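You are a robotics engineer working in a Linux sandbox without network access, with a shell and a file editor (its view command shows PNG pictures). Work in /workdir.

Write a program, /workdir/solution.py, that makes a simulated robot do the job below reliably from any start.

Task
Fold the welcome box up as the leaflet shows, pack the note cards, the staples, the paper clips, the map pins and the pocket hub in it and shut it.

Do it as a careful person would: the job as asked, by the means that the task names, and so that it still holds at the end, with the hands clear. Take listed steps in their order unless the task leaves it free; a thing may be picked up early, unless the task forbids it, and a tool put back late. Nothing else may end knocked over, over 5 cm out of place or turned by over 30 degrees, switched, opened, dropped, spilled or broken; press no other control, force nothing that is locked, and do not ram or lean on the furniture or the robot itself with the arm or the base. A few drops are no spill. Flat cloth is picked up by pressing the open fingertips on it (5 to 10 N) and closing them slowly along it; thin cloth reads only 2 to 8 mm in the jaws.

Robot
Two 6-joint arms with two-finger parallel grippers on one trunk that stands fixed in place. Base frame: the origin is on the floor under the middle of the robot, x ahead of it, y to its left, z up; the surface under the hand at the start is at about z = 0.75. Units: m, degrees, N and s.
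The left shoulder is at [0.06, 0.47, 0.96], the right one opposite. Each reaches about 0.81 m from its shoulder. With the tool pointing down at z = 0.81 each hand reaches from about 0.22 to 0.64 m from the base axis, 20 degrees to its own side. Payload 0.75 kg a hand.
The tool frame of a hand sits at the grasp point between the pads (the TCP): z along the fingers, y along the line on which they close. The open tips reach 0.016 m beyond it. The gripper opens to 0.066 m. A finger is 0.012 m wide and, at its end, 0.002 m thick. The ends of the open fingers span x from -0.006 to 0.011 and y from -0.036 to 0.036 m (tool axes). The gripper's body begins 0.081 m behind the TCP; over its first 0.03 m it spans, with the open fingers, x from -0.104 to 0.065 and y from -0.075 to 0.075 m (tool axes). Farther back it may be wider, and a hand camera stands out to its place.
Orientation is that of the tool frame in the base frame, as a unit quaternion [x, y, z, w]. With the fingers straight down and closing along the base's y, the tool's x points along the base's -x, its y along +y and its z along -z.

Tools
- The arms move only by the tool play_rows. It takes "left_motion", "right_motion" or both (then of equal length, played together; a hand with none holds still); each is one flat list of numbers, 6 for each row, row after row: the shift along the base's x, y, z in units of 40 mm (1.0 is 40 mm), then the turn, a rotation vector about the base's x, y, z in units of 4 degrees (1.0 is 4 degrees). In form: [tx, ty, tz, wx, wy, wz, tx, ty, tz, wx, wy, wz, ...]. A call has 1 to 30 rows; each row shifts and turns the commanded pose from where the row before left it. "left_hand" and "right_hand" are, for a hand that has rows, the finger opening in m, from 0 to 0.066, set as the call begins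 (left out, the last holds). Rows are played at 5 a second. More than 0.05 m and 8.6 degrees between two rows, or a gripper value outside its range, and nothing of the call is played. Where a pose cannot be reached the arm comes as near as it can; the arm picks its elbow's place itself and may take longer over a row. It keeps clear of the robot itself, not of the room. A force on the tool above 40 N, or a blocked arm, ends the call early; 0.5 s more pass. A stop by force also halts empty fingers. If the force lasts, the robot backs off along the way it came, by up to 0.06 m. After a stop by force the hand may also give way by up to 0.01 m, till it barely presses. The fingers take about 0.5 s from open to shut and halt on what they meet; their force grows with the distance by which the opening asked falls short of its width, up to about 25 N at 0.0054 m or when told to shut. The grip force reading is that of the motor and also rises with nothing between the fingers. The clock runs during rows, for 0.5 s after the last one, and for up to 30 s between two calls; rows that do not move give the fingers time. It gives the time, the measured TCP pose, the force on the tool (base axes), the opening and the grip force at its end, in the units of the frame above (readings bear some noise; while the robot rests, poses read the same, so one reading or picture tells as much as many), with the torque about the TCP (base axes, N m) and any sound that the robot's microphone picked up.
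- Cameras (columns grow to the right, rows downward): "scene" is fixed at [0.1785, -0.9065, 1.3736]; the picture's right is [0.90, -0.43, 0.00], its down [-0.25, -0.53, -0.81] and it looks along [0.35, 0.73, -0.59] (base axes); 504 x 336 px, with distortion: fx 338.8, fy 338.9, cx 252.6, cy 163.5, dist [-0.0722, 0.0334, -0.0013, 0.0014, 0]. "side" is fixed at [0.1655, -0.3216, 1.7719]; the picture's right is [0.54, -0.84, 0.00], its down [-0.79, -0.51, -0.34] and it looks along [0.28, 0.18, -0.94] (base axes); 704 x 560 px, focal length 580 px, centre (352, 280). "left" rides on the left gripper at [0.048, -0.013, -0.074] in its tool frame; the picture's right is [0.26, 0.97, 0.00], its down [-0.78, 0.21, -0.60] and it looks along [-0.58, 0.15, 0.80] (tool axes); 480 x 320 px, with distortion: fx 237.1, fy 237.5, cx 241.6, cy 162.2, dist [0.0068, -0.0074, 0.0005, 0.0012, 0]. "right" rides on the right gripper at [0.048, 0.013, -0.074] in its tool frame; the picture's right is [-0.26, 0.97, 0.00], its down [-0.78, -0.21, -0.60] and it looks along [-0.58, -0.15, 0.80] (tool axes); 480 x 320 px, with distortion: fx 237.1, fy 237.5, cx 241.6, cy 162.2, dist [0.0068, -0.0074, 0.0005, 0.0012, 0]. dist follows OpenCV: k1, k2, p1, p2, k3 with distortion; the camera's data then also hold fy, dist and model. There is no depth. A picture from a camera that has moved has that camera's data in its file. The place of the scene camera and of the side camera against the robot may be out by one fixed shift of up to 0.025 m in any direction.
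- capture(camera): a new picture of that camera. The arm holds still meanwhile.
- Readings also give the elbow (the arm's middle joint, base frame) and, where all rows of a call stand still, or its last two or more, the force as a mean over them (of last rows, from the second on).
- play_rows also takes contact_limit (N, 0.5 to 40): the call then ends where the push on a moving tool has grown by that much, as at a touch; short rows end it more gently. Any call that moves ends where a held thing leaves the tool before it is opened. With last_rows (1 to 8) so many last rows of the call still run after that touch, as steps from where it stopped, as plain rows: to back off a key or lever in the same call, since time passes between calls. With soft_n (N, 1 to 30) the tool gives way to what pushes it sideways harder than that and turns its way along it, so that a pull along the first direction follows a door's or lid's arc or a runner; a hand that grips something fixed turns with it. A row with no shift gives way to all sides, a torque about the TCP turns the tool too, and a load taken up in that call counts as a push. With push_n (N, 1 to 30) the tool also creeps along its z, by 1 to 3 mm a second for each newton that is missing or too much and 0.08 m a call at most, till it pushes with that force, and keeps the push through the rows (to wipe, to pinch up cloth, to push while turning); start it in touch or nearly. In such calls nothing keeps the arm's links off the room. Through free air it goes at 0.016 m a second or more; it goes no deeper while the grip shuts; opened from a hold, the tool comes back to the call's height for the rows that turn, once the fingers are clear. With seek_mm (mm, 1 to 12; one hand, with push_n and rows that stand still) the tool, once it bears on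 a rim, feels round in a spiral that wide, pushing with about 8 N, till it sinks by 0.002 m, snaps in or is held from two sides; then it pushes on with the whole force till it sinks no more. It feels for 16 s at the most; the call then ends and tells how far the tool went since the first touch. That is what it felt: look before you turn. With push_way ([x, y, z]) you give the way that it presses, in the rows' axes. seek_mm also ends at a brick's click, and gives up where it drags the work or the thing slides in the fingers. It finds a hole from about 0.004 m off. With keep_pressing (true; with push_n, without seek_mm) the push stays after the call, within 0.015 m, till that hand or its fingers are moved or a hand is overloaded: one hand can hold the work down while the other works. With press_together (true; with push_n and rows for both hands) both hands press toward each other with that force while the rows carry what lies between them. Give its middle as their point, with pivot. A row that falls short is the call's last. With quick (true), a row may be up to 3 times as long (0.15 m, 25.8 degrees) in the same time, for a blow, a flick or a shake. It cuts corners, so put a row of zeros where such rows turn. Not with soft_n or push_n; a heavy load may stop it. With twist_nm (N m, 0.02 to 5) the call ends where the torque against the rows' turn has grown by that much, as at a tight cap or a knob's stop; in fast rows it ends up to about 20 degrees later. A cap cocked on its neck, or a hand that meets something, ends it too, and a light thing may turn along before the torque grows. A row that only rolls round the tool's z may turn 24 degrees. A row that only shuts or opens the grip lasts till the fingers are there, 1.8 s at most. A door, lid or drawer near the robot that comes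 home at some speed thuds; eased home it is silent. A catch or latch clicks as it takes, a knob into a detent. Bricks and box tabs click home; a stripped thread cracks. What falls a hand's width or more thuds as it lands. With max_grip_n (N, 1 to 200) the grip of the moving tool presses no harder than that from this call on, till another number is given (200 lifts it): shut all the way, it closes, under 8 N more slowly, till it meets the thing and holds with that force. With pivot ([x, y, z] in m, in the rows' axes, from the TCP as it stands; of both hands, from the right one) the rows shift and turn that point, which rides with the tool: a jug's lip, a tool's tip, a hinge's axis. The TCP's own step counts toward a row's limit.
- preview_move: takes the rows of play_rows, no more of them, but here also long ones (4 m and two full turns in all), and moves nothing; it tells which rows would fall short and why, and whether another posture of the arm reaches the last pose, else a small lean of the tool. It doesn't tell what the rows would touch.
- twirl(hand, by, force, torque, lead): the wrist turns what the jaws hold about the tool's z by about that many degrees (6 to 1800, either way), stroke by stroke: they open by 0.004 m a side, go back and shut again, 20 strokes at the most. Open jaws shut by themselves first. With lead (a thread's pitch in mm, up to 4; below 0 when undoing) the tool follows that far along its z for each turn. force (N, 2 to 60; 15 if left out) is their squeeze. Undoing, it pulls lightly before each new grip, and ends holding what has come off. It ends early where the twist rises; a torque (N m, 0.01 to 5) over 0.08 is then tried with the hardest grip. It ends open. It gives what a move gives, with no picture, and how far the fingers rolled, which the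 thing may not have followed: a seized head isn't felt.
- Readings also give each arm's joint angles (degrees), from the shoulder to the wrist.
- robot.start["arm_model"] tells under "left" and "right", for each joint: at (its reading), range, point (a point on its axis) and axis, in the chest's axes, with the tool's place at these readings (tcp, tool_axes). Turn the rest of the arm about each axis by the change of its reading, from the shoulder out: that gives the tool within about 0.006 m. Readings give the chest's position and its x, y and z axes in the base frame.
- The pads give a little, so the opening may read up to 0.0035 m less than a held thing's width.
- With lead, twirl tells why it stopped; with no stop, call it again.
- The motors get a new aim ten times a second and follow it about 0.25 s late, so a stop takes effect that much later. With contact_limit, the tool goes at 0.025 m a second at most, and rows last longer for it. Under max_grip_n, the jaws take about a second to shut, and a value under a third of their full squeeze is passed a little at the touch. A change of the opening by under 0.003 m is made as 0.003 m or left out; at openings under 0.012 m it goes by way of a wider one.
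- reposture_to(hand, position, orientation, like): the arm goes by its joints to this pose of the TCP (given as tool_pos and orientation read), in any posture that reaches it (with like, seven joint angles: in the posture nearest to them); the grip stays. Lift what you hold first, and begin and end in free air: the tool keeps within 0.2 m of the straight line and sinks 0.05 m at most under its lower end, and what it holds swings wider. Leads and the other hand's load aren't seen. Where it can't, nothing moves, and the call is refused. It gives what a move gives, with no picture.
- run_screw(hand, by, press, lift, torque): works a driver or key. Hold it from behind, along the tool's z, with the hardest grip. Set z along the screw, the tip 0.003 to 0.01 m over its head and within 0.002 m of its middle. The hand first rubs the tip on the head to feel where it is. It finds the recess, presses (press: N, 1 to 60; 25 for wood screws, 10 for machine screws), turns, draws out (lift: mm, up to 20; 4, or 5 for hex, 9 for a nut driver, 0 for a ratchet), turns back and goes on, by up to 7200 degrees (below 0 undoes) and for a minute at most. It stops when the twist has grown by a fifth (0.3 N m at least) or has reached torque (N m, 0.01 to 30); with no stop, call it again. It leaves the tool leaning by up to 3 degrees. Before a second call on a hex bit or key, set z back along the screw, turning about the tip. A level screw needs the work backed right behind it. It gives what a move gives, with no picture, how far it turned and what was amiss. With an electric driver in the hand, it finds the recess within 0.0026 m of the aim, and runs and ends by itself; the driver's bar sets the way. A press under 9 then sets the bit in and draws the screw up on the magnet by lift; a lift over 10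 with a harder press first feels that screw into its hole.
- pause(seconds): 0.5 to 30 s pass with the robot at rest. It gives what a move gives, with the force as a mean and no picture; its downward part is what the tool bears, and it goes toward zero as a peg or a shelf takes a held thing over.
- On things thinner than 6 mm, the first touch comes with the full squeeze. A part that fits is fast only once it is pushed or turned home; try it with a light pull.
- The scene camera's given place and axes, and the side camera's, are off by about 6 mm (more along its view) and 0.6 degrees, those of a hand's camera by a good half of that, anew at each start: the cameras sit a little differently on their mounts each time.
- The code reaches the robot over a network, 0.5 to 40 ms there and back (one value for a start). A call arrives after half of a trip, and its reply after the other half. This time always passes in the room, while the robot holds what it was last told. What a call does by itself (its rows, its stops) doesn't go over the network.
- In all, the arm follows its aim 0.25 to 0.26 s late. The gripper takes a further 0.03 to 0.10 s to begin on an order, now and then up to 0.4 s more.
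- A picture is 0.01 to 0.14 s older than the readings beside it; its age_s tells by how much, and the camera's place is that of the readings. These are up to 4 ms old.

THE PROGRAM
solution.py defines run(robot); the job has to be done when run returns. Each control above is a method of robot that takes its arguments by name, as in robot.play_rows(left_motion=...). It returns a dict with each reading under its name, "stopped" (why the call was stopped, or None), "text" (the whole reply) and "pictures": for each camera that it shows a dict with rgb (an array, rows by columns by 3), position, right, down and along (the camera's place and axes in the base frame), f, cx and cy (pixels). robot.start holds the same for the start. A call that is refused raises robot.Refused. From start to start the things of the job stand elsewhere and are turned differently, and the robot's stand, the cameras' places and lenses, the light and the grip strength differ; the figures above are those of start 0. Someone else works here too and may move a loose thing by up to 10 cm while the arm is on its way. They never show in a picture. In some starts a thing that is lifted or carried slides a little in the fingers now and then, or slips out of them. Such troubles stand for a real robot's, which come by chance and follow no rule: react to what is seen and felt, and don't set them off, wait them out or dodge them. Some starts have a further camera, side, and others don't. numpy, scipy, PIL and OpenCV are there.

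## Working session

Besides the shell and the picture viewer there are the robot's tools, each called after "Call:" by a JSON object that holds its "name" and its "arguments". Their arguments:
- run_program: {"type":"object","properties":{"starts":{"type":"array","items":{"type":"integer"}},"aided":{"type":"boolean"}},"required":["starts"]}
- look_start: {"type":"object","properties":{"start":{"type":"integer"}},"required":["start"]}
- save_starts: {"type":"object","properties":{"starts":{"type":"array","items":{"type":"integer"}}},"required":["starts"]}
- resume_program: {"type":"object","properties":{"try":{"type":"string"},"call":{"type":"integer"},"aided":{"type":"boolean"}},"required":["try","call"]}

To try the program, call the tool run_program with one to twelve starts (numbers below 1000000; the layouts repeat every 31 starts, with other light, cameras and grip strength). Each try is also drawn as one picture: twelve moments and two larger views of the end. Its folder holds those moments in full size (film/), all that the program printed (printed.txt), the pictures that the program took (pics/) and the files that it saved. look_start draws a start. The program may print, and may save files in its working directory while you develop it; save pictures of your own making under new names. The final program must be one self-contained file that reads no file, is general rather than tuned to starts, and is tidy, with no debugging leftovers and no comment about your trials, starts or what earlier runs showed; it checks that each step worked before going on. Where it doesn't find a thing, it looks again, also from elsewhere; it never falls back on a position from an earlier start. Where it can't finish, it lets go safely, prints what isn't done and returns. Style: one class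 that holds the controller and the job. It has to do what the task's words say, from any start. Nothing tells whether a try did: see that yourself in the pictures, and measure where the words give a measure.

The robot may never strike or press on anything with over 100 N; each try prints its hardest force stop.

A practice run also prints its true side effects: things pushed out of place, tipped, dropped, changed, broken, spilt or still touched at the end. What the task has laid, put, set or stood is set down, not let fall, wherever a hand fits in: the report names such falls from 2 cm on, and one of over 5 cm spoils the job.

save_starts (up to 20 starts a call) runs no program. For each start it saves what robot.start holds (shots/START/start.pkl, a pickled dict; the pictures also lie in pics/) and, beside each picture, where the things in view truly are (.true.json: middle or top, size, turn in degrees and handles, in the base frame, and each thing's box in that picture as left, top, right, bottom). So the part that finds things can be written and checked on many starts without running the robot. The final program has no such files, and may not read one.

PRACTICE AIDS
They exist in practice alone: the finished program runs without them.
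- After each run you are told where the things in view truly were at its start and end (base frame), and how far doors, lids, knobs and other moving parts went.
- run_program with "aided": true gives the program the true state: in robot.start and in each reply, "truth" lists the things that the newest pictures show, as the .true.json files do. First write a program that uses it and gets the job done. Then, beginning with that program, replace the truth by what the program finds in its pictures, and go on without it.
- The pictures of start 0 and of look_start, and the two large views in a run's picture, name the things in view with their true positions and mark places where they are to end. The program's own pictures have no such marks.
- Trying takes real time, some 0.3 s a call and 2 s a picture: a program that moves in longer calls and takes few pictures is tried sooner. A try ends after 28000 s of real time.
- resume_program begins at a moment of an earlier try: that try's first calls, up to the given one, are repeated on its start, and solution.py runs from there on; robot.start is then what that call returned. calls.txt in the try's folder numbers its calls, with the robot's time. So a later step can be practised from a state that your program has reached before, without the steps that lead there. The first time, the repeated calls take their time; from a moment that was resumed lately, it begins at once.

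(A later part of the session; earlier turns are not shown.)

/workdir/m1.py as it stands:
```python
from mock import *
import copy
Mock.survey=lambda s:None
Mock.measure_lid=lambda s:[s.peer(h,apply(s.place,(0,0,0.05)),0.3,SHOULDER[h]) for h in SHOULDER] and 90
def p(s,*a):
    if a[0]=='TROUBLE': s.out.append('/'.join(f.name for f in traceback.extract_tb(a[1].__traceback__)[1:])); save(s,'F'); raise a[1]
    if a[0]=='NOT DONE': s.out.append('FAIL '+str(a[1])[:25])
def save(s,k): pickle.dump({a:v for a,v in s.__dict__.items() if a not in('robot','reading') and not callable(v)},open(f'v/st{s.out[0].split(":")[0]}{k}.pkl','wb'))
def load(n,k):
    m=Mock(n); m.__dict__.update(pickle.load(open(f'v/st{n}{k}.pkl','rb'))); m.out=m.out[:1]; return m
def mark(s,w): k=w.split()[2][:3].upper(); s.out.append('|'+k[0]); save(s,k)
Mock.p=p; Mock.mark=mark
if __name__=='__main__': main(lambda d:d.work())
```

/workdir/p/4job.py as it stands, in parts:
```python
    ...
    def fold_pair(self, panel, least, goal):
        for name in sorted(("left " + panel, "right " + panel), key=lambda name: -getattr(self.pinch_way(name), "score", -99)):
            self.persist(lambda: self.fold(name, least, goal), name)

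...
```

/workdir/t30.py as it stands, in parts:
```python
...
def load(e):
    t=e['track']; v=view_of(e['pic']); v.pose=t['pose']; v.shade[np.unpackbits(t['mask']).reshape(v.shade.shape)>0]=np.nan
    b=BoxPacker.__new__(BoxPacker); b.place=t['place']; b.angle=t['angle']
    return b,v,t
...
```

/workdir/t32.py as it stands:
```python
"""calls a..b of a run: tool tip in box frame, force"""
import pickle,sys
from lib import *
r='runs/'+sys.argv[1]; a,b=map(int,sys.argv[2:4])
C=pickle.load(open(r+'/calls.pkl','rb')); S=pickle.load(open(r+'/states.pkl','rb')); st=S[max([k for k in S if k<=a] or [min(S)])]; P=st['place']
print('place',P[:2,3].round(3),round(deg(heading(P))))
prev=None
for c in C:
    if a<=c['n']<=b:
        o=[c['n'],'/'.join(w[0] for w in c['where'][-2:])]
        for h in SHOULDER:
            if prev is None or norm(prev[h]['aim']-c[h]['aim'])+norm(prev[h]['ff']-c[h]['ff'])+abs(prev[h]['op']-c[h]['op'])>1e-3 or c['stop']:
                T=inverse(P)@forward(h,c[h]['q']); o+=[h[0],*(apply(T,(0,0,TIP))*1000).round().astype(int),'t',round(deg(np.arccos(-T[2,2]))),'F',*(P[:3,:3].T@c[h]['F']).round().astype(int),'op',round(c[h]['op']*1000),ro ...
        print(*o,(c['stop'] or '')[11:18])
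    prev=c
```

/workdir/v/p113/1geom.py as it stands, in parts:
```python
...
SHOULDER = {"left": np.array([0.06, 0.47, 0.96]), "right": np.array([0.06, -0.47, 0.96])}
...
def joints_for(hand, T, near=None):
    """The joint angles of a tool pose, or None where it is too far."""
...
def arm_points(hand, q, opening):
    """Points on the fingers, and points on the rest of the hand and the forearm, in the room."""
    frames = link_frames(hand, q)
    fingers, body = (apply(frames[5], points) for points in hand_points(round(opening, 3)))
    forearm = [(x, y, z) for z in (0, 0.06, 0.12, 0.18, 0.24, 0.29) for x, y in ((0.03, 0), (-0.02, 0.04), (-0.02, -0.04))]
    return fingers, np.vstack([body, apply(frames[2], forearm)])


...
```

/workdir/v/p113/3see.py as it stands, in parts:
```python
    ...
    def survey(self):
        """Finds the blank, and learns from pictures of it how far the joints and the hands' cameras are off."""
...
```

```bash
cd /workdir; cat > p/x.py <<'E'
STATE=None
def job(d): d.survey(); d.fold_pair("side", 86.5, 94)
E
./mk; (OMP_NUM_THREADS=1 timeout 1500 python3 m1.py > v/mock.txt 2>&1 &) ; cat > t35.py <<'E'
"""per stroke: true set and slide"""
import re,sys,glob,math
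for f in sorted(glob.glob(f'runs/{sys.argv[1]}_*/out.txt')):
    pos=old=None; o=[]; last=None
    for l in open(f):
        if m:=re.search(r'@ (\S+) (\S+)',l): pos=tuple(map(float,m.groups()))
        if l.startswith(('box err',)): old=pos
        if l.startswith(('shift','MARK locking')): old=None
        elif old is None and 'look' in l or l.startswith('MARK locking'): old=pos
        if 'STOP' in l: o.append('STOP')
        if m:=re.match(r'(.*) hold (\d+) set (\S+)',l):
            if re.search(sys.argv[2],m[1]): o.append(('| ' if m[1]!=last else '')+f'{float(m[3]):.0f}/{1000*math.dist(pos,old or pos):.0f}'); last=m[1]
            old=pos
    print(f.split('start')[1][:-8],*o)
E
python3 t35.py 112 side
```

```text
31 | 5/8 29/6 61/7 84/13 87/11 | 14/12 39/10 65/1 86/8 88/13
66 | 24/11 47/19 67/3 84/11 87/15 | 0/14 2/13 27/21 50/20 68/3 86/11 89/9 STOP
67 | 27/9 49/17 69/1 86/13 89/14 | 26/8 53/4 STOP 78/10 88/13
69 | 14/2 34/14 62/8 77/22 86/15 93/23 | 2/4 28/7 58/8 83/15 90/15 STOP
71 | 1/10 16/12 43/15 65/3 85/10 89/15 | 2/5 3/6 26/11 51/3 70/1 87/13
73 | 26/11 54/9 85/11 89/15 | 24/18 55/21 86/10 90/13
75 | 22/16 55/4 86/8 92/11 | 18/12 47/7 68/4 87/13
76 STOP | 19/7 39/16 64/3 84/16 90/10 | 7/8 32/12 58/18 84/13 86/16 93/21
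79 | 0/14 25/13 54/10 77/24 88/14 | 1/10 5/6 30/14 61/2 81/15 86/13 93/17
81 | 1/6 2/4 10/8 39/16 64/2 88/14 | 29/16 54/8 STOP 78/4 87/16
```

Call:
{"name": "run_program", "arguments": {"starts": [79,84,77,85,78,89], "aided": true}}

```text
start 79: the program ran to its end; ended at 537 s after 265 calls; force stops 0; side effects: none; picture: runs/115_start79/film.png
truly, at the start (base frame, m): welcome box middle [0.42, -0.274, 0.751], turned -8.0 degrees; note cards middle [0.579, 0.179, 0.763], turned -97.0 degrees; welcome box inside top [0.42, -0.272, 0.753], turned -8.0 degrees; staples middle [0.499, 0.221, 0.762], turned -12.0 degrees; paper clips middle [0.49, 0.156, 0.764], turned -7.0 degrees; map pins middle [0.404, 0.241, 0.764], turned -14.0 degrees; pocket hub middle [0.395, 0.174, 0.762], turned -8.0 degrees; goods tray middle [0.483, 0.196, 0.754], turned -100.0 degrees; welcome box lid flap middle [0.462, 0.025, 0.751], turned to 0.0 degrees (shut 90.0, open 0.0); welcome box left back ear middle [0.31, -0.152, 0.751], turned to 0.0 degrees (shut 90.0, open 0.0); welcome box left lid wing middle [0.334, -0.051, 0.751], turned to 0.0 degrees (shut 90.0, open 0.0); welcome box lid middle [0.448, -0.07, 0.751], turned to 0.0 degrees (shut 90.0, open 0.0); welcome box left side middle [0.295, -0.256, 0.751], turned to 0.0 degrees (shut 90.0, open 0.0); welcome box back wall middle [0.434, -0.169, 0.751], turned to -0.0 degrees (shut 90.0, open 0.0); welcome box right lid wing middle [0.563, -0.083, 0.751], turned to 0.0 degrees (shut 90.0, open 0.0); welcome box left front ear middle [0.28, -0.363, 0.751], turned to -0.0 degrees (shut 90.0, open 0.0)
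truly, at the end (base frame, m): welcome box middle [0.465, -0.231, 0.752], turned 5.0 degrees; note cards middle [0.579, 0.179, 0.763], turned -97.0 degrees; welcome box inside top [0.465, -0.229, 0.753], turned 5.0 degrees; staples middle [0.499, 0.221, 0.762], turned -12.0 degrees; paper clips middle [0.49, 0.156, 0.764], turned -7.0 degrees; map pins middle [0.404, 0.241, 0.764], turned -14.0 degrees; pocket hub middle [0.395, 0.174, 0.762], turned -8.0 degrees; welcome box left side middle [0.364, -0.24, 0.776], turned to 90.8 degrees (shut 90.0, open 0.0); welcome box left back ear middle [0.342, -0.14, 0.776], turned to -29.4 degrees (shut 90.0, open 0.0); welcome box left front ear middle [0.359, -0.344, 0.776], turned to -29.3 degrees (shut 90.0, open 0.0); welcome box back wall middle [0.455, -0.125, 0.751], turned to -0.0 degrees (shut 90.0, open 0.0); welcome box front wall middle [0.475, -0.336, 0.752], turned to 0.1 degrees (shut 90.0, open 0.0); welcome box right side middle [0.564, -0.222, 0.776], turned to 95.5 degrees (shut 90.0, open 0.0); welcome box wall top middle [0.477, -0.363, 0.752], turned to -0.0 degrees (shut 90.0, open 0.0); welcome box inner wall middle [0.479, -0.39, 0.752], turned to -0.0 degrees (shut 90.0, open 0.0); welcome box right back ear middle [0.574, -0.123, 0.777], turned to -44.6 degrees (shut 90.0, open 0.0)
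truly, parts that move: welcome box lid flap turns from 90 (shut) to 0 (open) degrees: 0 at the start, 0 to 0.1 on the way, 0.1 at the end; welcome box left back ear turns from 90 (shut) to 0 (open) degrees: 0 at the start, -57.8 to 0.1 on the way, -29.4 at the end; welcome box left lid wing turns from 90 (shut) to 0 (open) degrees: 0 at the start, 0 to 0 on the way, 0 at the end; welcome box lid turns from 90 (shut) to 0 (open) degrees: 0 at the start, 0 to 0 on the way, 0 at the end; welcome box left side turns from 90 (shut) to 0 (open) degrees: 0 at the start, 0 to 154.1 on the way, 90.8 at the end; welcome box back wall turns from 90 (shut) to 0 (open) degrees: -0 at the start, -0.1 to 0.1 on the way, -0 at the end; welcome box right lid wing turns from 90 (shut) to 0 (open) degrees: 0 at the start, 0 to 0.1 on the way, 0.1 at the end; welcome box left front ear turns from 90 (shut) to 0 (open) degrees: -0 at the start, -57.7 to -0 on the way, -29.3 at the end

start 84: the program ran to its end; ended at 560 s after 267 calls; force stops 0; side effects: none; picture: runs/115_start84/film.png
truly, at the start (base frame, m): welcome box middle [0.484, -0.189, 0.751], turned 180.0 degrees; note cards middle [0.609, 0.23, 0.763], turned -52.0 degrees; welcome box inside top [0.484, -0.19, 0.753], turned 180.0 degrees; staples middle [0.522, 0.203, 0.762], turned 33.0 degrees; paper clips middle [0.562, 0.15, 0.764], turned 38.0 degrees; map pins middle [0.441, 0.15, 0.764], turned 31.0 degrees; pocket hub middle [0.482, 0.096, 0.762], turned 37.0 degrees; welcome box right front ear middle [0.359, -0.08, 0.751], turned to -0.0 degrees (shut 90.0, open 0.0); welcome box right side middle [0.359, -0.188, 0.751], turned to 0.0 degrees (shut 90.0, open 0.0); welcome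 box front wall middle [0.485, -0.083, 0.751], turned to -0.0 degrees (shut 90.0, open 0.0); welcome box wall top middle [0.485, -0.055, 0.751], turned to -0.0 degrees (shut 90.0, open 0.0); welcome box inner wall middle [0.485, -0.028, 0.751], turned to -0.0 degrees (shut 90.0, open 0.0); welcome box right back ear middle [0.358, -0.293, 0.751], turned to 0.0 degrees (shut 90.0, open 0.0); welcome box back wall middle [0.484, -0.294, 0.751], turned to -0.0 degrees (shut 90.0, open 0.0); welcome box left front ear middle [0.611, -0.082, 0.751], turned to -0.0 degrees (shut 90.0, open 0.0); welcome box left side middle [0.61, -0.189, 0.751], turned to 0.0 degrees (shut 90.0, open 0.0)
truly, at the end (base frame, m): welcome box middle [0.481, -0.27, 0.751], turned 139.0 degrees; note cards middle [0.609, 0.23, 0.763], turned -52.0 degrees; welcome box inside top [0.48, -0.271, 0.753], turned 139.0 degrees; staples middle [0.522, 0.203, 0.762], turned 33.0 degrees; paper clips middle [0.562, 0.15, 0.764], turned 38.0 degrees; map pins middle [0.441, 0.15, 0.764], turned 31.0 degrees; pocket hub middle [0.482, 0.096, 0.762], turned 37.0 degrees; welcome box right side middle [0.405, -0.204, 0.776], turned to 91.8 degrees (shut 90.0, open 0.0); welcome box right front ear middle [0.461, -0.116, 0.776], turned to -31.0 degrees (shut 90.0, open 0.0); welcome box right back ear middle [0.328, -0.272, 0.776], turned to -31.0 degrees (shut 90.0, open 0.0); welcome box front wall middle [0.55, -0.19, 0.752], turned to 0.1 degrees (shut 90.0, open 0.0); welcome box back wall middle [0.412, -0.35, 0.751], turned to -0.0 degrees (shut 90.0, open 0.0); welcome box left side middle [0.556, -0.336, 0.776], turned to 93.7 degrees (shut 90.0, open 0.0); welcome box wall top middle [0.568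, -0.169, 0.752], turned to -0.0 degrees (shut 90.0, open 0.0); welcome box inner wall middle [0.586, -0.149, 0.752], turned to -0.0 degrees (shut 90.0, open 0.0); welcome box left front ear middle [0.637, -0.272, 0.777], turned to -39.8 degrees (shut 90.0, open 0.0)
truly, parts that move: welcome box right front ear turns from 90 (shut) to 0 (open) degrees: -0 at the start, -59 to 0.1 on the way, -31 at the end; welcome box right side turns from 90 (shut) to 0 (open) degrees: 0 at the start, 0 to 154.7 on the way, 91.8 at the end; welcome box front wall turns from 90 (shut) to 0 (open) degrees: -0 at the start, -0 to 0.2 on the way, 0.1 at the end; welcome box wall top turns from 90 (shut) to 0 (open) degrees: -0 at the start, -0 to -0 on the way, -0 at the end; welcome box inner wall turns from 90 (shut) to 0 (open) degrees: -0 at the start, -0 to -0 on the way, -0 at the end; welcome box right back ear turns from 90 (shut) to 0 (open) degrees: 0 at the start, -58.9 to 0 on the way, -31 at the end; welcome box back wall turns from 90 (shut) to 0 (open) degrees: -0 at the start, -0.3 to 0.1 on the way, -0 at the end; welcome box left front ear turns from 90 (shut) to 0 (open) degrees: -0 at the start, -71.1 to -0 on the way, -39.8 at the end

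start 77: the program ran to its end; ended at 353 s after 162 calls; force stops 1, the hardest at 40 N; side effects: kit box is still touched; picture: runs/115_start77/film.png
truly, at the start (base frame, m): welcome box middle [0.349, -0.087, 0.751], turned -179.0 degrees; note cards middle [0.477, 0.352, 0.763], turned -9.0 degrees; welcome box inside top [0.349, -0.089, 0.753], turned -179.0 degrees; staples middle [0.431, 0.274, 0.762], turned 76.0 degrees; paper clips middle [0.496, 0.262, 0.764], turned 81.0 degrees; map pins middle [0.407, 0.18, 0.764], turned 74.0 degrees; pocket hub middle [0.474, 0.167, 0.762], turned 80.0 degrees; welcome box front wall middle [0.347, 0.019, 0.751], turned to -0.0 degrees (shut 90.0, open 0.0); welcome box wall top middle [0.346, 0.046, 0.751], turned to -0.0 degrees (shut 90.0, open 0.0); welcome box inner wall middle [0.345, 0.073, 0.751], turned to -0.0 degrees (shut 90.0, open 0.0); welcome box left front ear middle [0.472, 0.023, 0.751], turned to -0.0 degrees (shut 90.0, open 0.0); welcome box right front ear middle [0.221, 0.018, 0.751], turned to -0.0 degrees (shut 90.0, open 0.0); welcome box left side middle [0.474, -0.085, 0.751], turned to 0.0 degrees (shut 90.0, open 0.0); welcome box right side middle [0.223, -0.09, 0.751], turned to 0.0 degrees (shut 90.0, open 0.0); welcome box back wall middle [0.351, -0.193, 0.751], turned to -0.0 degrees (shut 90.0, open 0.0); welcome box left back ear middle [0.476, -0.19, 0.751], turned to 0.0 degrees (shut 90.0, open 0.0)
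truly, at the end (base frame, m): welcome box middle [0.235, -0.093, 0.761], turned -179.0 degrees; note cards middle [0.477, 0.352, 0.763], turned -9.0 degrees; welcome box inside top [0.235, -0.094, 0.763], turned -179.0 degrees; staples middle [0.431, 0.274, 0.762], turned 76.0 degrees; paper clips middle [0.496, 0.262, 0.764], turned 81.0 degrees; map pins middle [0.407, 0.18, 0.764], turned 74.0 degrees; pocket hub middle [0.474, 0.167, 0.762], turned 80.0 degrees; welcome box left side middle [0.337, -0.091, 0.782], turned to 90.1 degrees (shut 90.0, open 0.0); welcome box left back ear middle [0.356, -0.19, 0.778], turned to -36.0 degrees (shut 90.0, open 0.0); welcome box left front ear middle [0.352, 0.011, 0.784], turned to -36.0 degrees (shut 90.0, open 0.0); welcome box back wall middle [0.238, -0.198, 0.758], turned to 0.5 degrees (shut 90.0, open 0.0); welcome box front wall middle [0.233, 0.013, 0.764], turned to 0.0 degrees (shut 90.0, open 0.0); welcome box wall top middle [0.232, 0.04, 0.765], turned to 0.1 degrees (shut 90.0, open 0.0); welcome box inner wall middle [0.231, 0.067, 0.766], turned to 0.0 degrees (shut 90.0, open 0.0); welcome box right side middle [0.11, -0.096, 0.765], turned to 0.0 degrees (shut 90.0, open 0.0); welcome box left lid wing middle [0.356, -0.299, 0.753], turned to 0.3 degrees (shut 90.0, open 0.0)
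truly, parts that move: welcome box front wall turns from 90 (shut) to 0 (open) degrees: -0 at the start, -0 to 0.3 on the way, 0 at the end; welcome box wall top turns from 90 (shut) to 0 (open) degrees: -0 at the start, -0 to 0.1 on the way, 0.1 at the end; welcome box inner wall turns from 90 (shut) to 0 (open) degrees: -0 at the start, -0 to -0 on the way, 0 at the end; welcome box left front ear turns from 90 (shut) to 0 (open) degrees: -0 at the start, -72.1 to -0 on the way, -36 at the end; welcome box right front ear turns from 90 (shut) to 0 (open) degrees: -0 at the start, -0 to 0.1 on the way, 0 at the end; welcome box left side turns from 90 (shut) to 0 (open) degrees: 0 at the start, 0 to 158.5 on the way, 90.1 at the end; welcome box right side turns from 90 (shut) to 0 (open) degrees: 0 at the start, 0 to 0.1 on the way, 0 at the end; welcome box back wall turns from 90 (shut) to 0 (open) degrees: -0 at the start, -0 to 0.9 on the way, 0.5 at the end

start 85: the program ran to its end; ended at 515 s after 251 calls; force stops 0; side effects: none; picture: runs/115_start85/film.png
truly, at the start (base frame, m): welcome box middle [0.477, -0.179, 0.751], turned 155.0 degrees; note cards middle [0.661, 0.174, 0.763], turned -80.0 degrees; welcome box inside top [0.476, -0.181, 0.753], turned 155.0 degrees; staples middle [0.572, 0.192, 0.762], turned 5.0 degrees; paper clips middle [0.582, 0.126, 0.764], turned 10.0 degrees; map pins middle [0.475, 0.185, 0.764], turned 3.0 degrees; pocket hub middle [0.485, 0.117, 0.762], turned 9.0 degrees; welcome box right side middle [0.363, -0.126, 0.751], turned to 0.0 degrees (shut 90.0, open 0.0); welcome box right back ear middle [0.319, -0.222, 0.751], turned to 0.0 degrees (shut 90.0, open 0.0); welcome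 box right front ear middle [0.408, -0.029, 0.751], turned to -0.0 degrees (shut 90.0, open 0.0); goods tray middle [0.564, 0.163, 0.754], turned -83.0 degrees; welcome box back wall middle [0.433, -0.275, 0.751], turned to -0.0 degrees (shut 90.0, open 0.0); welcome box front wall middle [0.522, -0.083, 0.751], turned to -0.0 degrees (shut 90.0, open 0.0); welcome box wall top middle [0.533, -0.058, 0.751], turned to -0.0 degrees (shut 90.0, open 0.0); welcome box right lid wing middle [0.284, -0.32, 0.751], turned to 0.0 degrees (shut 90.0, open 0.0); welcome box inner wall middle [0.544, -0.034, 0.751], turned to -0.0 degrees (shut 90.0, open 0.0)
truly, at the end (base frame, m): welcome box middle [0.44, -0.196, 0.752], turned 155.0 degrees; note cards middle [0.661, 0.174, 0.763], turned -80.0 degrees; welcome box inside top [0.439, -0.197, 0.753], turned 155.0 degrees; staples middle [0.572, 0.192, 0.762], turned 5.0 degrees; paper clips middle [0.582, 0.126, 0.764], turned 10.0 degrees; map pins middle [0.475, 0.185, 0.764], turned 3.0 degrees; pocket hub middle [0.485, 0.117, 0.762], turned 9.0 degrees; welcome box left side middle [0.529, -0.237, 0.776], turned to 96.3 degrees (shut 90.0, open 0.0); welcome box left front ear middle [0.589, -0.155, 0.778], turned to -44.5 degrees (shut 90.0, open 0.0); welcome box left back ear middle [0.506, -0.333, 0.777], turned to -44.6 degrees (shut 90.0, open 0.0); welcome box right side middle [0.347, -0.153, 0.776], turned to 89.7 degrees (shut 90.0, open 0.0); welcome box front wall middle [0.483, -0.099, 0.752], turned to 0.1 degrees (shut 90.0, open 0.0); welcome box back wall middle [0.396, -0.292, 0.752], turned to 0.0 degrees (shut 90.0, open 0.0); welcome box wall top middle [0.495, -0.074, 0.752], turned to -0.0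 degrees (shut 90.0, open 0.0); welcome box right front ear middle [0.377, -0.053, 0.775], turned to -29.1 degrees (shut 90.0, open 0.0); welcome box right back ear middle [0.293, -0.24, 0.775], turned to -29.1 degrees (shut 90.0, open 0.0)
truly, parts that move: welcome box right side turns from 90 (shut) to 0 (open) degrees: 0 at the start, 0 to 153.7 on the way, 89.7 at the end; welcome box right back ear turns from 90 (shut) to 0 (open) degrees: 0 at the start, -55.5 to 0 on the way, -29.1 at the end; welcome box right front ear turns from 90 (shut) to 0 (open) degrees: -0 at the start, -55.5 to -0 on the way, -29.1 at the end; welcome box back wall turns from 90 (shut) to 0 (open) degrees: -0 at the start, -0 to 0.3 on the way, 0 at the end; welcome box front wall turns from 90 (shut) to 0 (open) degrees: -0 at the start, -0 to 0.2 on the way, 0.1 at the end; welcome box wall top turns from 90 (shut) to 0 (open) degrees: -0 at the start, -0 to -0 on the way, -0 at the end; welcome box right lid wing turns from 90 (shut) to 0 (open) degrees: 0 at the start, 0 to 0 on the way, 0 at the end; welcome box inner wall turns from 90 (shut) to 0 (open) degrees: -0 at the start, -0 to -0 on the way, -0 at the end

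start 78: the program ran to its end; ended at 563 s after 272 calls; force stops 0; side effects: none; picture: runs/115_start78/film.png
truly, at the start (base frame, m): welcome box middle [0.389, -0.136, 0.751], turned 178.0 degrees; note cards middle [0.576, 0.111, 0.763], turned -161.0 degrees; welcome box inside top [0.389, -0.138, 0.753], turned 178.0 degrees; staples middle [0.579, 0.202, 0.762], turned -76.0 degrees; paper clips middle [0.516, 0.182, 0.764], turned -71.0 degrees; map pins middle [0.556, 0.296, 0.764], turned -78.0 degrees; pocket hub middle [0.491, 0.275, 0.762], turned -72.0 degrees; welcome box front wall middle [0.392, -0.03, 0.751], turned to -0.0 degrees (shut 90.0, open 0.0); welcome box wall top middle [0.393, -0.003, 0.751], turned to -0.0 degrees (shut 90.0, open 0.0); welcome box right front ear middle [0.267, -0.025, 0.751], turned to -0.0 degrees (shut 90.0, open 0.0); welcome box inner wall middle [0.394, 0.024, 0.751], turned to -0.0 degrees (shut 90.0, open 0.0); welcome box right side middle [0.264, -0.132, 0.751], turned to 0.0 degrees (shut 90.0, open 0.0); welcome box left front ear middle [0.518, -0.032, 0.751], turned to -0.0 degrees (shut 90.0, open 0.0); welcome box left side middle [0.515, -0.14, 0.751], turned to 0.0 degrees (shut 90.0, open 0.0); welcome box back wall middle [0.386, -0.242, 0.751], turned to -0.0 degrees (shut 90.0, open 0.0); welcome box right back ear middle [0.261, -0.237, 0.751], turned to 0.0 degrees (shut 90.0, open 0.0)
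truly, at the end (base frame, m): welcome box middle [0.441, -0.167, 0.752], turned 167.0 degrees; note cards middle [0.576, 0.111, 0.763], turned -161.0 degrees; welcome box inside top [0.441, -0.169, 0.753], turned 167.0 degrees; staples middle [0.579, 0.202, 0.762], turned -76.0 degrees; paper clips middle [0.516, 0.182, 0.764], turned -71.0 degrees; map pins middle [0.556, 0.296, 0.764], turned -78.0 degrees; pocket hub middle [0.491, 0.275, 0.762], turned -72.0 degrees; welcome box right side middle [0.345, -0.146, 0.776], turned to 96.3 degrees (shut 90.0, open 0.0); welcome box right front ear middle [0.347, -0.044, 0.778], turned to -44.7 degrees (shut 90.0, open 0.0); welcome box right back ear middle [0.305, -0.236, 0.777], turned to -44.8 degrees (shut 90.0, open 0.0); welcome box front wall middle [0.465, -0.064, 0.752], turned to 0.2 degrees (shut 90.0, open 0.0); welcome box back wall middle [0.418, -0.271, 0.752], turned to -0.0 degrees (shut 90.0, open 0.0); welcome box left side middle [0.538, -0.189, 0.776], turned to 96.3 degrees (shut 90.0, open 0.0); welcome box wall top middle [0.471, -0.038, 0.752], turned to -0.0 degrees (shut 90.0, open 0.0); welcome box inner wall middle [0.477, -0.011, 0.752], turned to -0.0 degrees (shut 90.0, open 0.0); welcome box left front ear middle [0.577, -0.094, 0.777], turned to -35.7 degrees (shut 90.0, open 0.0)
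truly, parts that move: welcome box front wall turns from 90 (shut) to 0 (open) degrees: -0 at the start, -0 to 0.3 on the way, 0.2 at the end; welcome box wall top turns from 90 (shut) to 0 (open) degrees: -0 at the start, -0 to -0 on the way, -0 at the end; welcome box right front ear turns from 90 (shut) to 0 (open) degrees: -0 at the start, -78.9 to 0.2 on the way, -44.7 at the end; welcome box inner wall turns from 90 (shut) to 0 (open) degrees: -0 at the start, -0 to -0 on the way, -0 at the end; welcome box right side turns from 90 (shut) to 0 (open) degrees: 0 at the start, 0 to 161.4 on the way, 96.3 at the end; welcome box left front ear turns from 90 (shut) to 0 (open) degrees: -0 at the start, -78.9 to -0 on the way, -35.7 at the end; welcome box left side turns from 90 (shut) to 0 (open) degrees: 0 at the start, 0 to 161.4 on the way, 96.3 at the end; welcome box back wall turns from 90 (shut) to 0 (open) degrees: -0 at the start, -0 to 0.7 on the way, -0 at the end

start 89: the program ran to its end; ended at 383 s after 175 calls; force stops 4, the hardest at 46 N; side effects: none; picture: runs/115_start89/film.png
truly, at the start (base frame, m): welcome box middle [0.397, -0.236, 0.751], turned -168.0 degrees; note cards middle [0.43, 0.074, 0.763], turned -171.0 degrees; welcome box inside top [0.397, -0.237, 0.753], turned -168.0 degrees; staples middle [0.449, 0.163, 0.762], turned -86.0 degrees; paper clips middle [0.384, 0.154, 0.764], turned -81.0 degrees; map pins middle [0.443, 0.26, 0.764], turned -88.0 degrees; pocket hub middle [0.376, 0.251, 0.762], turned -82.0 degrees; welcome box front wall middle [0.375, -0.132, 0.751], turned to -0.0 degrees (shut 90.0, open 0.0); welcome box wall top middle [0.369, -0.105, 0.751], turned to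 -0.0 degrees (shut 90.0, open 0.0); welcome box inner wall middle [0.364, -0.079, 0.751], turned to 0.0 degrees (shut 90.0, open 0.0); goods tray middle [0.42, 0.172, 0.754], turned -174.0 degrees; welcome box right front ear middle [0.252, -0.157, 0.751], turned to -0.0 degrees (shut 90.0, open 0.0); welcome box right side middle [0.274, -0.262, 0.751], turned to 0.0 degrees (shut 90.0, open 0.0); welcome box left front ear middle [0.497, -0.105, 0.751], turned to -0.0 degrees (shut 90.0, open 0.0); welcome box left side middle [0.52, -0.21, 0.751], turned to 0.0 degrees (shut 90.0, open 0.0); welcome box back wall middle [0.419, -0.339, 0.751], turned to -0.0 degrees (shut 90.0, open 0.0)
truly, at the end (base frame, m): welcome box middle [0.319, -0.64, 0.752], turned -164.0 degrees; note cards middle [0.43, 0.074, 0.763], turned -171.0 degrees; welcome box inside top [0.319, -0.641, 0.753], turned -164.0 degrees; staples middle [0.449, 0.163, 0.762], turned -86.0 degrees; paper clips middle [0.384, 0.154, 0.764], turned -81.0 degrees; map pins middle [0.443, 0.26, 0.764], turned -88.0 degrees; pocket hub middle [0.376, 0.251, 0.762], turned -82.0 degrees; welcome box back wall middle [0.348, -0.741, 0.752], turned to 0.0 degrees (shut 90.0, open 0.0); welcome box left side middle [0.436, -0.606, 0.764], turned to 32.2 degrees (shut 90.0, open 0.0); welcome box front wall middle [0.29, -0.538, 0.752], turned to 0.0 degrees (shut 90.0, open 0.0); welcome box right side middle [0.198, -0.674, 0.752], turned to 0.0 degrees (shut 90.0, open 0.0); welcome box left back ear middle [0.465, -0.707, 0.764], turned to 0.0 degrees (shut 90.0, open 0.0); welcome box wall top middle [0.283, -0.512, 0.752], turned to -0.0 degrees (shut 90.0, open 0.0); welcome box right back ear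 middle [0.227, -0.775, 0.752], turned to 0.1 degrees (shut 90.0, open 0.0); welcome box left front ear middle [0.407, -0.503, 0.764], turned to -0.0 degrees (shut 90.0, open 0.0); welcome box right front ear middle [0.169, -0.571, 0.751], turned to -0.0 degrees (shut 90.0, open 0.0)
truly, parts that move: welcome box front wall turns from 90 (shut) to 0 (open) degrees: -0 at the start, -0 to 0.1 on the way, 0 at the end; welcome box wall top turns from 90 (shut) to 0 (open) degrees: -0 at the start, -0 to -0 on the way, -0 at the end; welcome box inner wall turns from 90 (shut) to 0 (open) degrees: 0 at the start, 0 to 0 on the way, -0 at the end; welcome box right front ear turns from 90 (shut) to 0 (open) degrees: -0 at the start, -0 to -0 on the way, -0 at the end; welcome box right side turns from 90 (shut) to 0 (open) degrees: 0 at the start, 0 to 0 on the way, 0 at the end; welcome box left front ear turns from 90 (shut) to 0 (open) degrees: -0 at the start, -0 to -0 on the way, -0 at the end; welcome box left side turns from 90 (shut) to 0 (open) degrees: 0 at the start, 0 to 59.9 on the way, 32.2 at the end; welcome box back wall turns from 90 (shut) to 0 (open) degrees: -0 at the start, -0 to 0.1 on the way, 0 at the end
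```

```bash
cd /workdir; python3 t35.py 115 side; ./mm
```

```text
77 | 10/5 25/12 56/7 STOP
78 | 1/12 15/16 39/13 65/1 96/3 | 5/11 28/18 59/3 97/4
79 | 3/13 29/16 58/8 95/6 | 10/5 40/16 66/4 91/10
84 | 20/12 37/21 64/2 93/6 | 4/7 28/6 53/8 92/5
85 | 20/5 46/11 68/3 90/7 | 10/14 32/13 62/5 96/5
89 | 11/12 29/19 STOP STOP STOP STOP
0 sh11 cpu22 ; 1 sh12 F>r15 B>l16 cpu22 ; 2 sh9 E>l16 F>r13 S>l22 P>l16 N>l27 cpu64 ; 3 sh9 cpu31 ; 4 sh9 cpu17 ; 5 sh10 F>r13 cpu36 ; 6 sh10 cpu25 ; 7 sh7 F>r13 cpu102 ; 8:(52,-32,163) |B >(49,-35,163) r5 >(51,-35,147) r4 |S >(46,-29,179) r3 r4 >(43,-29,171) r5 >(40,-44,3) r12 |E r3 raise_front/arrange/arrange FAIL there is no place where t T566 cpu189
9 sh9 B>r14 F>r16 cpu25 ; 10 sh8 F>r14 cpu21 ; 11 sh12 F>r13 B>l13 cpu37 ; 12 sh8 F>r14 cpu27 ; 13 sh7 S>r14 cpu30 ; 14 sh9 F>r13 cpu22 ; 15 sh10 cpu23 ; 16 sh9 cpu31 ; 17 sh12 E>r28 cpu103 ; 18 sh13 cpu34 ; 19 sh8 F>r13 P>l13 cpu28 ; 20 sh9 N>l15 cpu33 ; 21 sh11 cpu39 ; 22 sh10 S>l22 N>r25 cpu39 ; 23 sh10 F>r14 S>l13 P>l13 cpu33 ; 24 sh11 cpu23 ; 25 sh9 E>l16 B>l15 cpu33 ; 26 sh8 F>r14 cpu33 ; 27 sh8 B>r21 cpu25 ; 28 sh10 E>l13 F>r15 cpu27 ; 29 sh7 F>r13 N>l13 cpu24 ; 30 sh8 cpu22 ; 
```

```bash
cd /workdir; sed -n '14,$p' runs/115_start77/out.txt | cut -c1-150| grep -v NOTE; echo;  sed -n '12,$p' runs/115_start89/out.txt | cut -c1-150 | grep -v NOTE
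```

```text
130 STOP row 2 (right hand):  40 N 
130 TROUBLE the right arm stopped fold/stroke/move/play
136 face r UNSURE 30 0.59 err 16.1 1.1 -0.4 ls-55 @ 0.279 -0.089 182  lfe=-4 ls=78 lbe=-4
136 face r UNSURE 30 0.58 err 15.6 1.1 -0.4 ls-65 @ 0.279 -0.089 182 
138 look r  30 0.76 err -0.1 0.0 -0.3 @ 0.279 -0.089 182 
150 gave
151 TROUBLE the right arm stopped fold/stroke/move/play
155 TROUBLE the right arm stopped look/look/sight/peer/travel/play
159 TROUBLE the right arm stopped look/look/sight/peer/travel/play
EXC Trouble('the right arm stopped: a row fell short') job:1837 fold_pair:1303 persist:1703 look:1819 look:1044 sight:1029 peer:887 travel:781 play:68
real 404 cpu 44 sim 353.0 calls 162

94 look r UNSURE 34 0.42 err 6.8 -31.7 0.3 @ 0.354 -0.534 193 
94 look r  84 0.99 err -0.7 -0.1 0.2 @ 0.354 -0.534 193 
shift to [ 0.322 -0.654] 193
104 look r  86 0.99 err -0.3 -0.2 0.1 @ 0.33 -0.63 195 
127 look r  82 0.93 err -0.6 0.2 0.2 ls-3 @ 0.312 -0.636 196  ls=32
left side hold 159 set 28.8 score -20
shift to [ 0.371 -0.696] 196
133 STOP row 7 (right hand):  46 N 
133 TROUBLE the right arm stopped fold/arrange/shift_box/shift_box/move/play
138 face r  83 0.94 err -0.3 0.2 0.1 ls-5 @ 0.318 -0.64 196 
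140 look r  86 0.96 err -0.1 0.2 0.1 ls-7 @ 0.318 -0.64 196 
shift to [ 0.362 -0.73 ] 196
146 STOP row 5 (right hand):  46 N 
146 TROUBLE the right arm stopped fold/arrange/shift_box/shift_box/move/play
151 face r  82 0.92 err -0.3 -0.6 0.1 ls-13 @ 0.319 -0.64 196 
153 look r  82 0.93 err -0.6 0.1 0.1 ls-11 @ 0.319 -0.64 196 
shift to [ 0.362 -0.731] 196
159 STOP row 6 (right hand):  45 N 
159 TROUBLE the right arm stopped fold/arrange/shift_box/shift_box/move/play
164 face r  82 0.93 err -0.5 0.6 0.1 ls-11 @ 0.319 -0.64 196 
166 look r  83 0.93 err 0.1 -0.3 0.0 ls-11 @ 0.319 -0.64 196 
shift to [ 0.362 -0.73 ] 196
172 STOP row 5 (right hand):  45 N 
172 TROUBLE the right arm stopped fold/arrange/shift_box/shift_box/move/play
EXC Trouble('the right arm stopped: stopped in row 5 (right hand): the force on the tool passed its limit at 45 N (the readings are from after the sto
real 427 cpu 47 sim 383.1 calls 175
```

```bash
cd /workdir; sed -n '4,11p' runs/115_start89/out.txt | cut -c1-150; python3 t32.py 115_start89 128 133; python3 t32.py 115_start77 122 131;  python3 t32.py 115_start77 143 152; grep "^27" v/mock.txt | cut -c1-150; python3 -c "
import pickle;print(pickle.load(open('v/map27.pkl','rb'))[1][1][[0,-1]])"
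```

```text
box err -0.6 -0.7 -0.0 @ 0.397 -0.236 192  tray err 0.0 0.0 0.0 edge [0.252 0.252]
MARK surveyed 48 t 147.7
shift to [ 0.321 -0.207] 192
59 look r  85 0.97 err -0.6 0.1 0.0 @ 0.327 -0.209 195 
79 face r  48 0.94 err -0.8 0.2 0.1 ls-11 @ 0.315 -0.211 194  ls=13
82 look l  64 0.92 err 1.0 -0.5 -0.1 @ 0.315 -0.211 194 
left side hold 159 set 11.4 score -38
shift to [ 0.359 -0.601] 194
place [ 0.311 -0.636] -164
128 shift_box/travel r 0 12 75 t 0 F -2 3 -1 op 66 0 | 
129 shift_box/travel r 0 10 43 t 0 F -1 0 2 op 66 0 | 
130 shift_box/shift_box r 1 10 3 t 0 F 0 1 3 op 66 0 | 
131 shift_box/press r 1 10 3 t 0 F 1 0 5 op 66 0 | 
132 shift_box/press r 1 10 3 t 0 F 0 2 13 op 66 0 | 
133 shift_box/shift_box l -316 -1010 210 t 10 F 0 -1 -1 op 66 0 | r -4 17 3 t 4 F 0 -1 8 op 66 0 | row 7 (
place [ 0.327 -0.089] -180
122 fold/stroke r -104 2 3 t 0 F 1 1 4 op 66 0 | 
123 stroke/press r -104 2 3 t 0 F 0 2 10 op 66 0 | 
124 stroke/press r -104 2 2 t 0 F -5 -2 26 op 66 0 | 
125 stroke/await_jaws 
126 fold/stroke r -90 2 9 t 17 F -6 -4 19 op 38 0 | 
127 fold/stroke r -83 2 12 t 35 F -5 -1 26 op 29 0 | 
128 fold/stroke r -78 2 12 t 48 F -5 -1 24 op 22 0 | 
129 fold/stroke r -77 2 11 t 48 F -4 1 20 op 18 4 | 
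130 fold/stroke l -3 -517 210 t 10 F -1 0 0 op 66 0 | r -76 1 11 t 49 F -1 0 2 op 17 16 | row 2 (
131 fold_pair/back_off l -3 -517 210 t 10 F 0 0 0 op 66 0 | r -78 1 15 t 49 F 2 1 7 op 28 0 | 
place [ 0.28  -0.089] -178
143 stroke/press r -88 0 3 t 0 F -3 -2 21 op 65 0 | 
144 stroke/await_jaws 
145 fold/stroke r -77 1 10 t 16 F -5 -4 20 op 46 0 | 
146 fold/stroke r -72 1 14 t 34 F -2 2 27 op 39 0 | 
147 fold/stroke r -66 1 16 t 46 F -3 1 20 op 34 0 | 
148 fold/stroke r -64 1 14 t 47 F -3 1 21 op 27 2 | 
149 fold/stroke r -62 1 12 t 47 F -2 2 18 op 22 5 | 
150 fold/stroke l -68 -515 210 t 10 F 1 -1 0 op 66 0 | r -60 1 10 t 47 F 1 -1 1 op 17 6 | row 3 (
151 fold/stroke 
152 fold_pair/back_off r -63 1 14 t 48 F -3 1 21 op 26 0 | 
27:(40,-24,192) |B r21 >(40,-24,168) r6 |S r3 r4 >(38,-21,176) r8 |E r6 >(40,-24,184) l3 >(32,-12,168) l8 r0 |F >(41,-12,144) r6 >(44,-15,176) r3 >(41
[0.252 0.252]
```

```bash
cd /workdir; grep NOTE runs/115_start77/out.txt | cut -c1-200;  python3 t32.py 115_start77 151 160 | cut -c1-120; python3 t32.py 115_start77 131 135 | cut -c1-120; sed -n '150,152p' runs/115_start77/calls.txt | cut -c1-700
```

```text
151 NOTE right hand out of reach, approached as far as the arm can : row 3 (row 3: the arm would meet the robot's body; short by 0.011 m and 1.0 degrees)
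153 NOTE right hand out of reach, approached as far as the arm can : row 3 (row 3: the arm would meet the robot's body; short by 0.009 m and 0.0 degrees)
154 NOTE right hand out of reach, approached as far as the arm can : row 1 (row 1: the arm would meet the robot's body; short by 0.018 m and 0.0 degrees)
155 NOTE right hand out of reach, approached as far as the arm can : row 1 (row 1: the arm would meet the robot's body; short by 0.026 m and 0.0 degrees)
157 NOTE right hand out of reach, approached as far as the arm can : row 1 (row 1: the arm would meet the robot's body; short by 0.008 m and 1.0 degrees)
158 NOTE right hand out of reach, approached as far as the arm can : row 1 (row 1: the arm would meet the robot's body; short by 0.012 m and 0.0 degrees)
159 NOTE right hand out of reach, approached as far as the arm can : row 1 (row 1: the arm would meet the robot's body; short by 0.028 m and 0.0 degrees)
161 NOTE right hand out of reach, approached as far as the arm can : row 1 (row 1: the arm would meet the robot's body; short by 0.01 m and 1.0 degrees)
162 NOTE right hand out of reach, approached as far as the arm can : row 1 (row 1: the arm would meet the robot's body; short by 0.009 m and 0.0 degrees)
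place [ 0.28  -0.089] -178
151 fold/stroke 
152 fold_pair/back_off r -63 1 14 t 48 F -3 1 21 op 26 0 | 
153 fold_pair/back_off r -39 5 14 t 46 F -2 -2 3 op 29 0 | 
154 back_off/let_go r -37 5 14 t 46 F -1 -3 2 op 30 0 | 
155 peer/travel r -45 5 27 t 48 F -3 2 15 op 63 0 | 
156 fold_pair/back_off r -44 5 27 t 47 F -2 1 11 op 64 0 | 
157 fold_pair/back_off r -44 5 27 t 47 F -4 0 9 op 64 0 | 
158 back_off/let_go r -39 4 28 t 47 F -3 -2 1 op 65 0 | 
159 peer/travel r -38 4 28 t 47 F -2 -1 4 op 65 0 | 
160 fold_pair/back_off r -37 4 29 t 46 F -1 -1 1 op 66 0 | 
place [ 0.327 -0.089] -180
131 fold_pair/back_off l -3 -517 210 t 10 F 0 0 0 op 66 0 | r -78 1 15 t 49 F 2 1 7 op 28 0 | 
132 fold_pair/back_off r -39 3 42 t 48 F -2 -2 -4 op 29 0 | 
133 back_off/let_go r -39 3 81 t 48 F -1 -2 -3 op 29 0 | 
134 peer/travel r -64 20 199 t 13 F 4 4 -2 op 66 0 | 
135 peer/travel 
150 341.6 s play_rows
151 342.7 s play_rows
152 343.8 s play_rows
```

```bash
cd /workdir; cat > t36.py <<'E'
from lib import *
import glob
def cl(h,q,op):
    P=np.vstack(arm_points(h,q,op)); g=np.maximum(P[:,0]-.193,P[:,2]-.86); i=g.argmin(); return round(g[i]*1000),(P[i]*1000).round().astype(int).tolist()
for r in sorted(glob.glob('runs/11[245]_*/calls.pkl')):
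    C=pickle.load(open(r,'rb')); o=[]
    for c in C:
        for h in SHOULDER:
            if c[h]['cmd'] is not None and c[h]['cmd'][2,3]<.9:
                q=joints_for(h,c[h]['cmd'])
                if q is not None: o.append((*cl(h,q,c[h]['op']),cl(h,c[h]['aim'],c[h]['op'])[0],c['n'],h[0],c['where'][-1][0]))
    o.sort(); print(r[5:16],o[0])
    if '115_start77' in r: print([x for x in o if 148<=x[3]<=153 and x[4]=='r'])
E
python3 t36.py
```

```text
112_start31 (10, [202, -356, 870], 15, 687, 'r', 'press')
112_start66 (2, [195, -257, 799], 14, 665, 'r', 'stroke')
112_start67 (2, [195, -139, 861], 12, 178, 'r', 'press')
112_start69 (2, [195, -34, 846], 5, 385, 'l', 'press')
112_start71 (11, [204, -301, 838], 10, 225, 'r', 'press')
112_start73 (4, [197, -78, 844], 9, 300, 'l', 'press')
112_start75 (1, [194, -356, 854], 0, 293, 'r', 'back_off')
112_start76 (-4, [189, -220, 787], 7, 641, 'r', 'stroke')
112_start79 (-1, [192, 32, 832], 6, 392, 'l', 'press')
112_start81 (-2, [187, -293, 858], 0, 600, 'r', 'stroke')
114_start69 (9, [202, -256, 810], 14, 664, 'r', 'stroke')
114_start71 (11, [204, -287, 838], 13, 233, 'r', 'press')
114_start73 (7, [200, -84, 827], 10, 310, 'l', 'press')
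114_start77 (-8, [185, -127, 801], 4, 367, 'r', 'stroke')
114_start78 (-10, [183, -109, 801], 3, 226, 'r', 'stroke')
114_start79 (16, [207, -225, 876], 19, 240, 'r', 'stroke')
114_start80 (0, [183, -236, 860], 0, 653, 'r', 'stroke')
114_start81 (-2, [191, -352, 839], 11, 669, 'r', 'press')
114_start83 (5, [198, -317, 851], 6, 281, 'r', 'fold_ear')
114_start84 (42, [226, -206, 902], 49, 222, 'r', 'stroke')
114_start85 (3, [196, -275, 858], 5, 725, 'r', 'stroke')
114_start87 (-1, [192, -346, 845], 0, 358, 'r', 'fold_ear')
115_start77 (-28, [165, -69, 832], -28, 161, 'r', 'back_off')
[(-25, [162, -118, 835], -32, 153, 'r', 'back_off'), (-10, [183, -74, 777], 4, 150, 'r', 'stroke'), (-10, [183, -74, 777], 4, 151, 'r', 'stroke'), (-7, [186, -72, 782], 5, 149, 'r', 'stroke'), (-5, [188, -72, 784], 8, 148, 'r', 'stroke'), (5, [198, 5, 860], 5, 152, 'r', 'back_off')]
115_start78 (10, [203, -153, 858], 13, 185, 'r', 'press')
115_start79 (37, [230, -237, 867], 41, 178, 'r', 'press')
115_start84 (93, [286, -159, 829], 102, 181, 'r', 'press')
115_start85 (66, [259, -154, 829], 68, 63, 'r', 'press')
115_start89 (33, [226, -622, 893], 42, 118, 'r', 'stroke')
```

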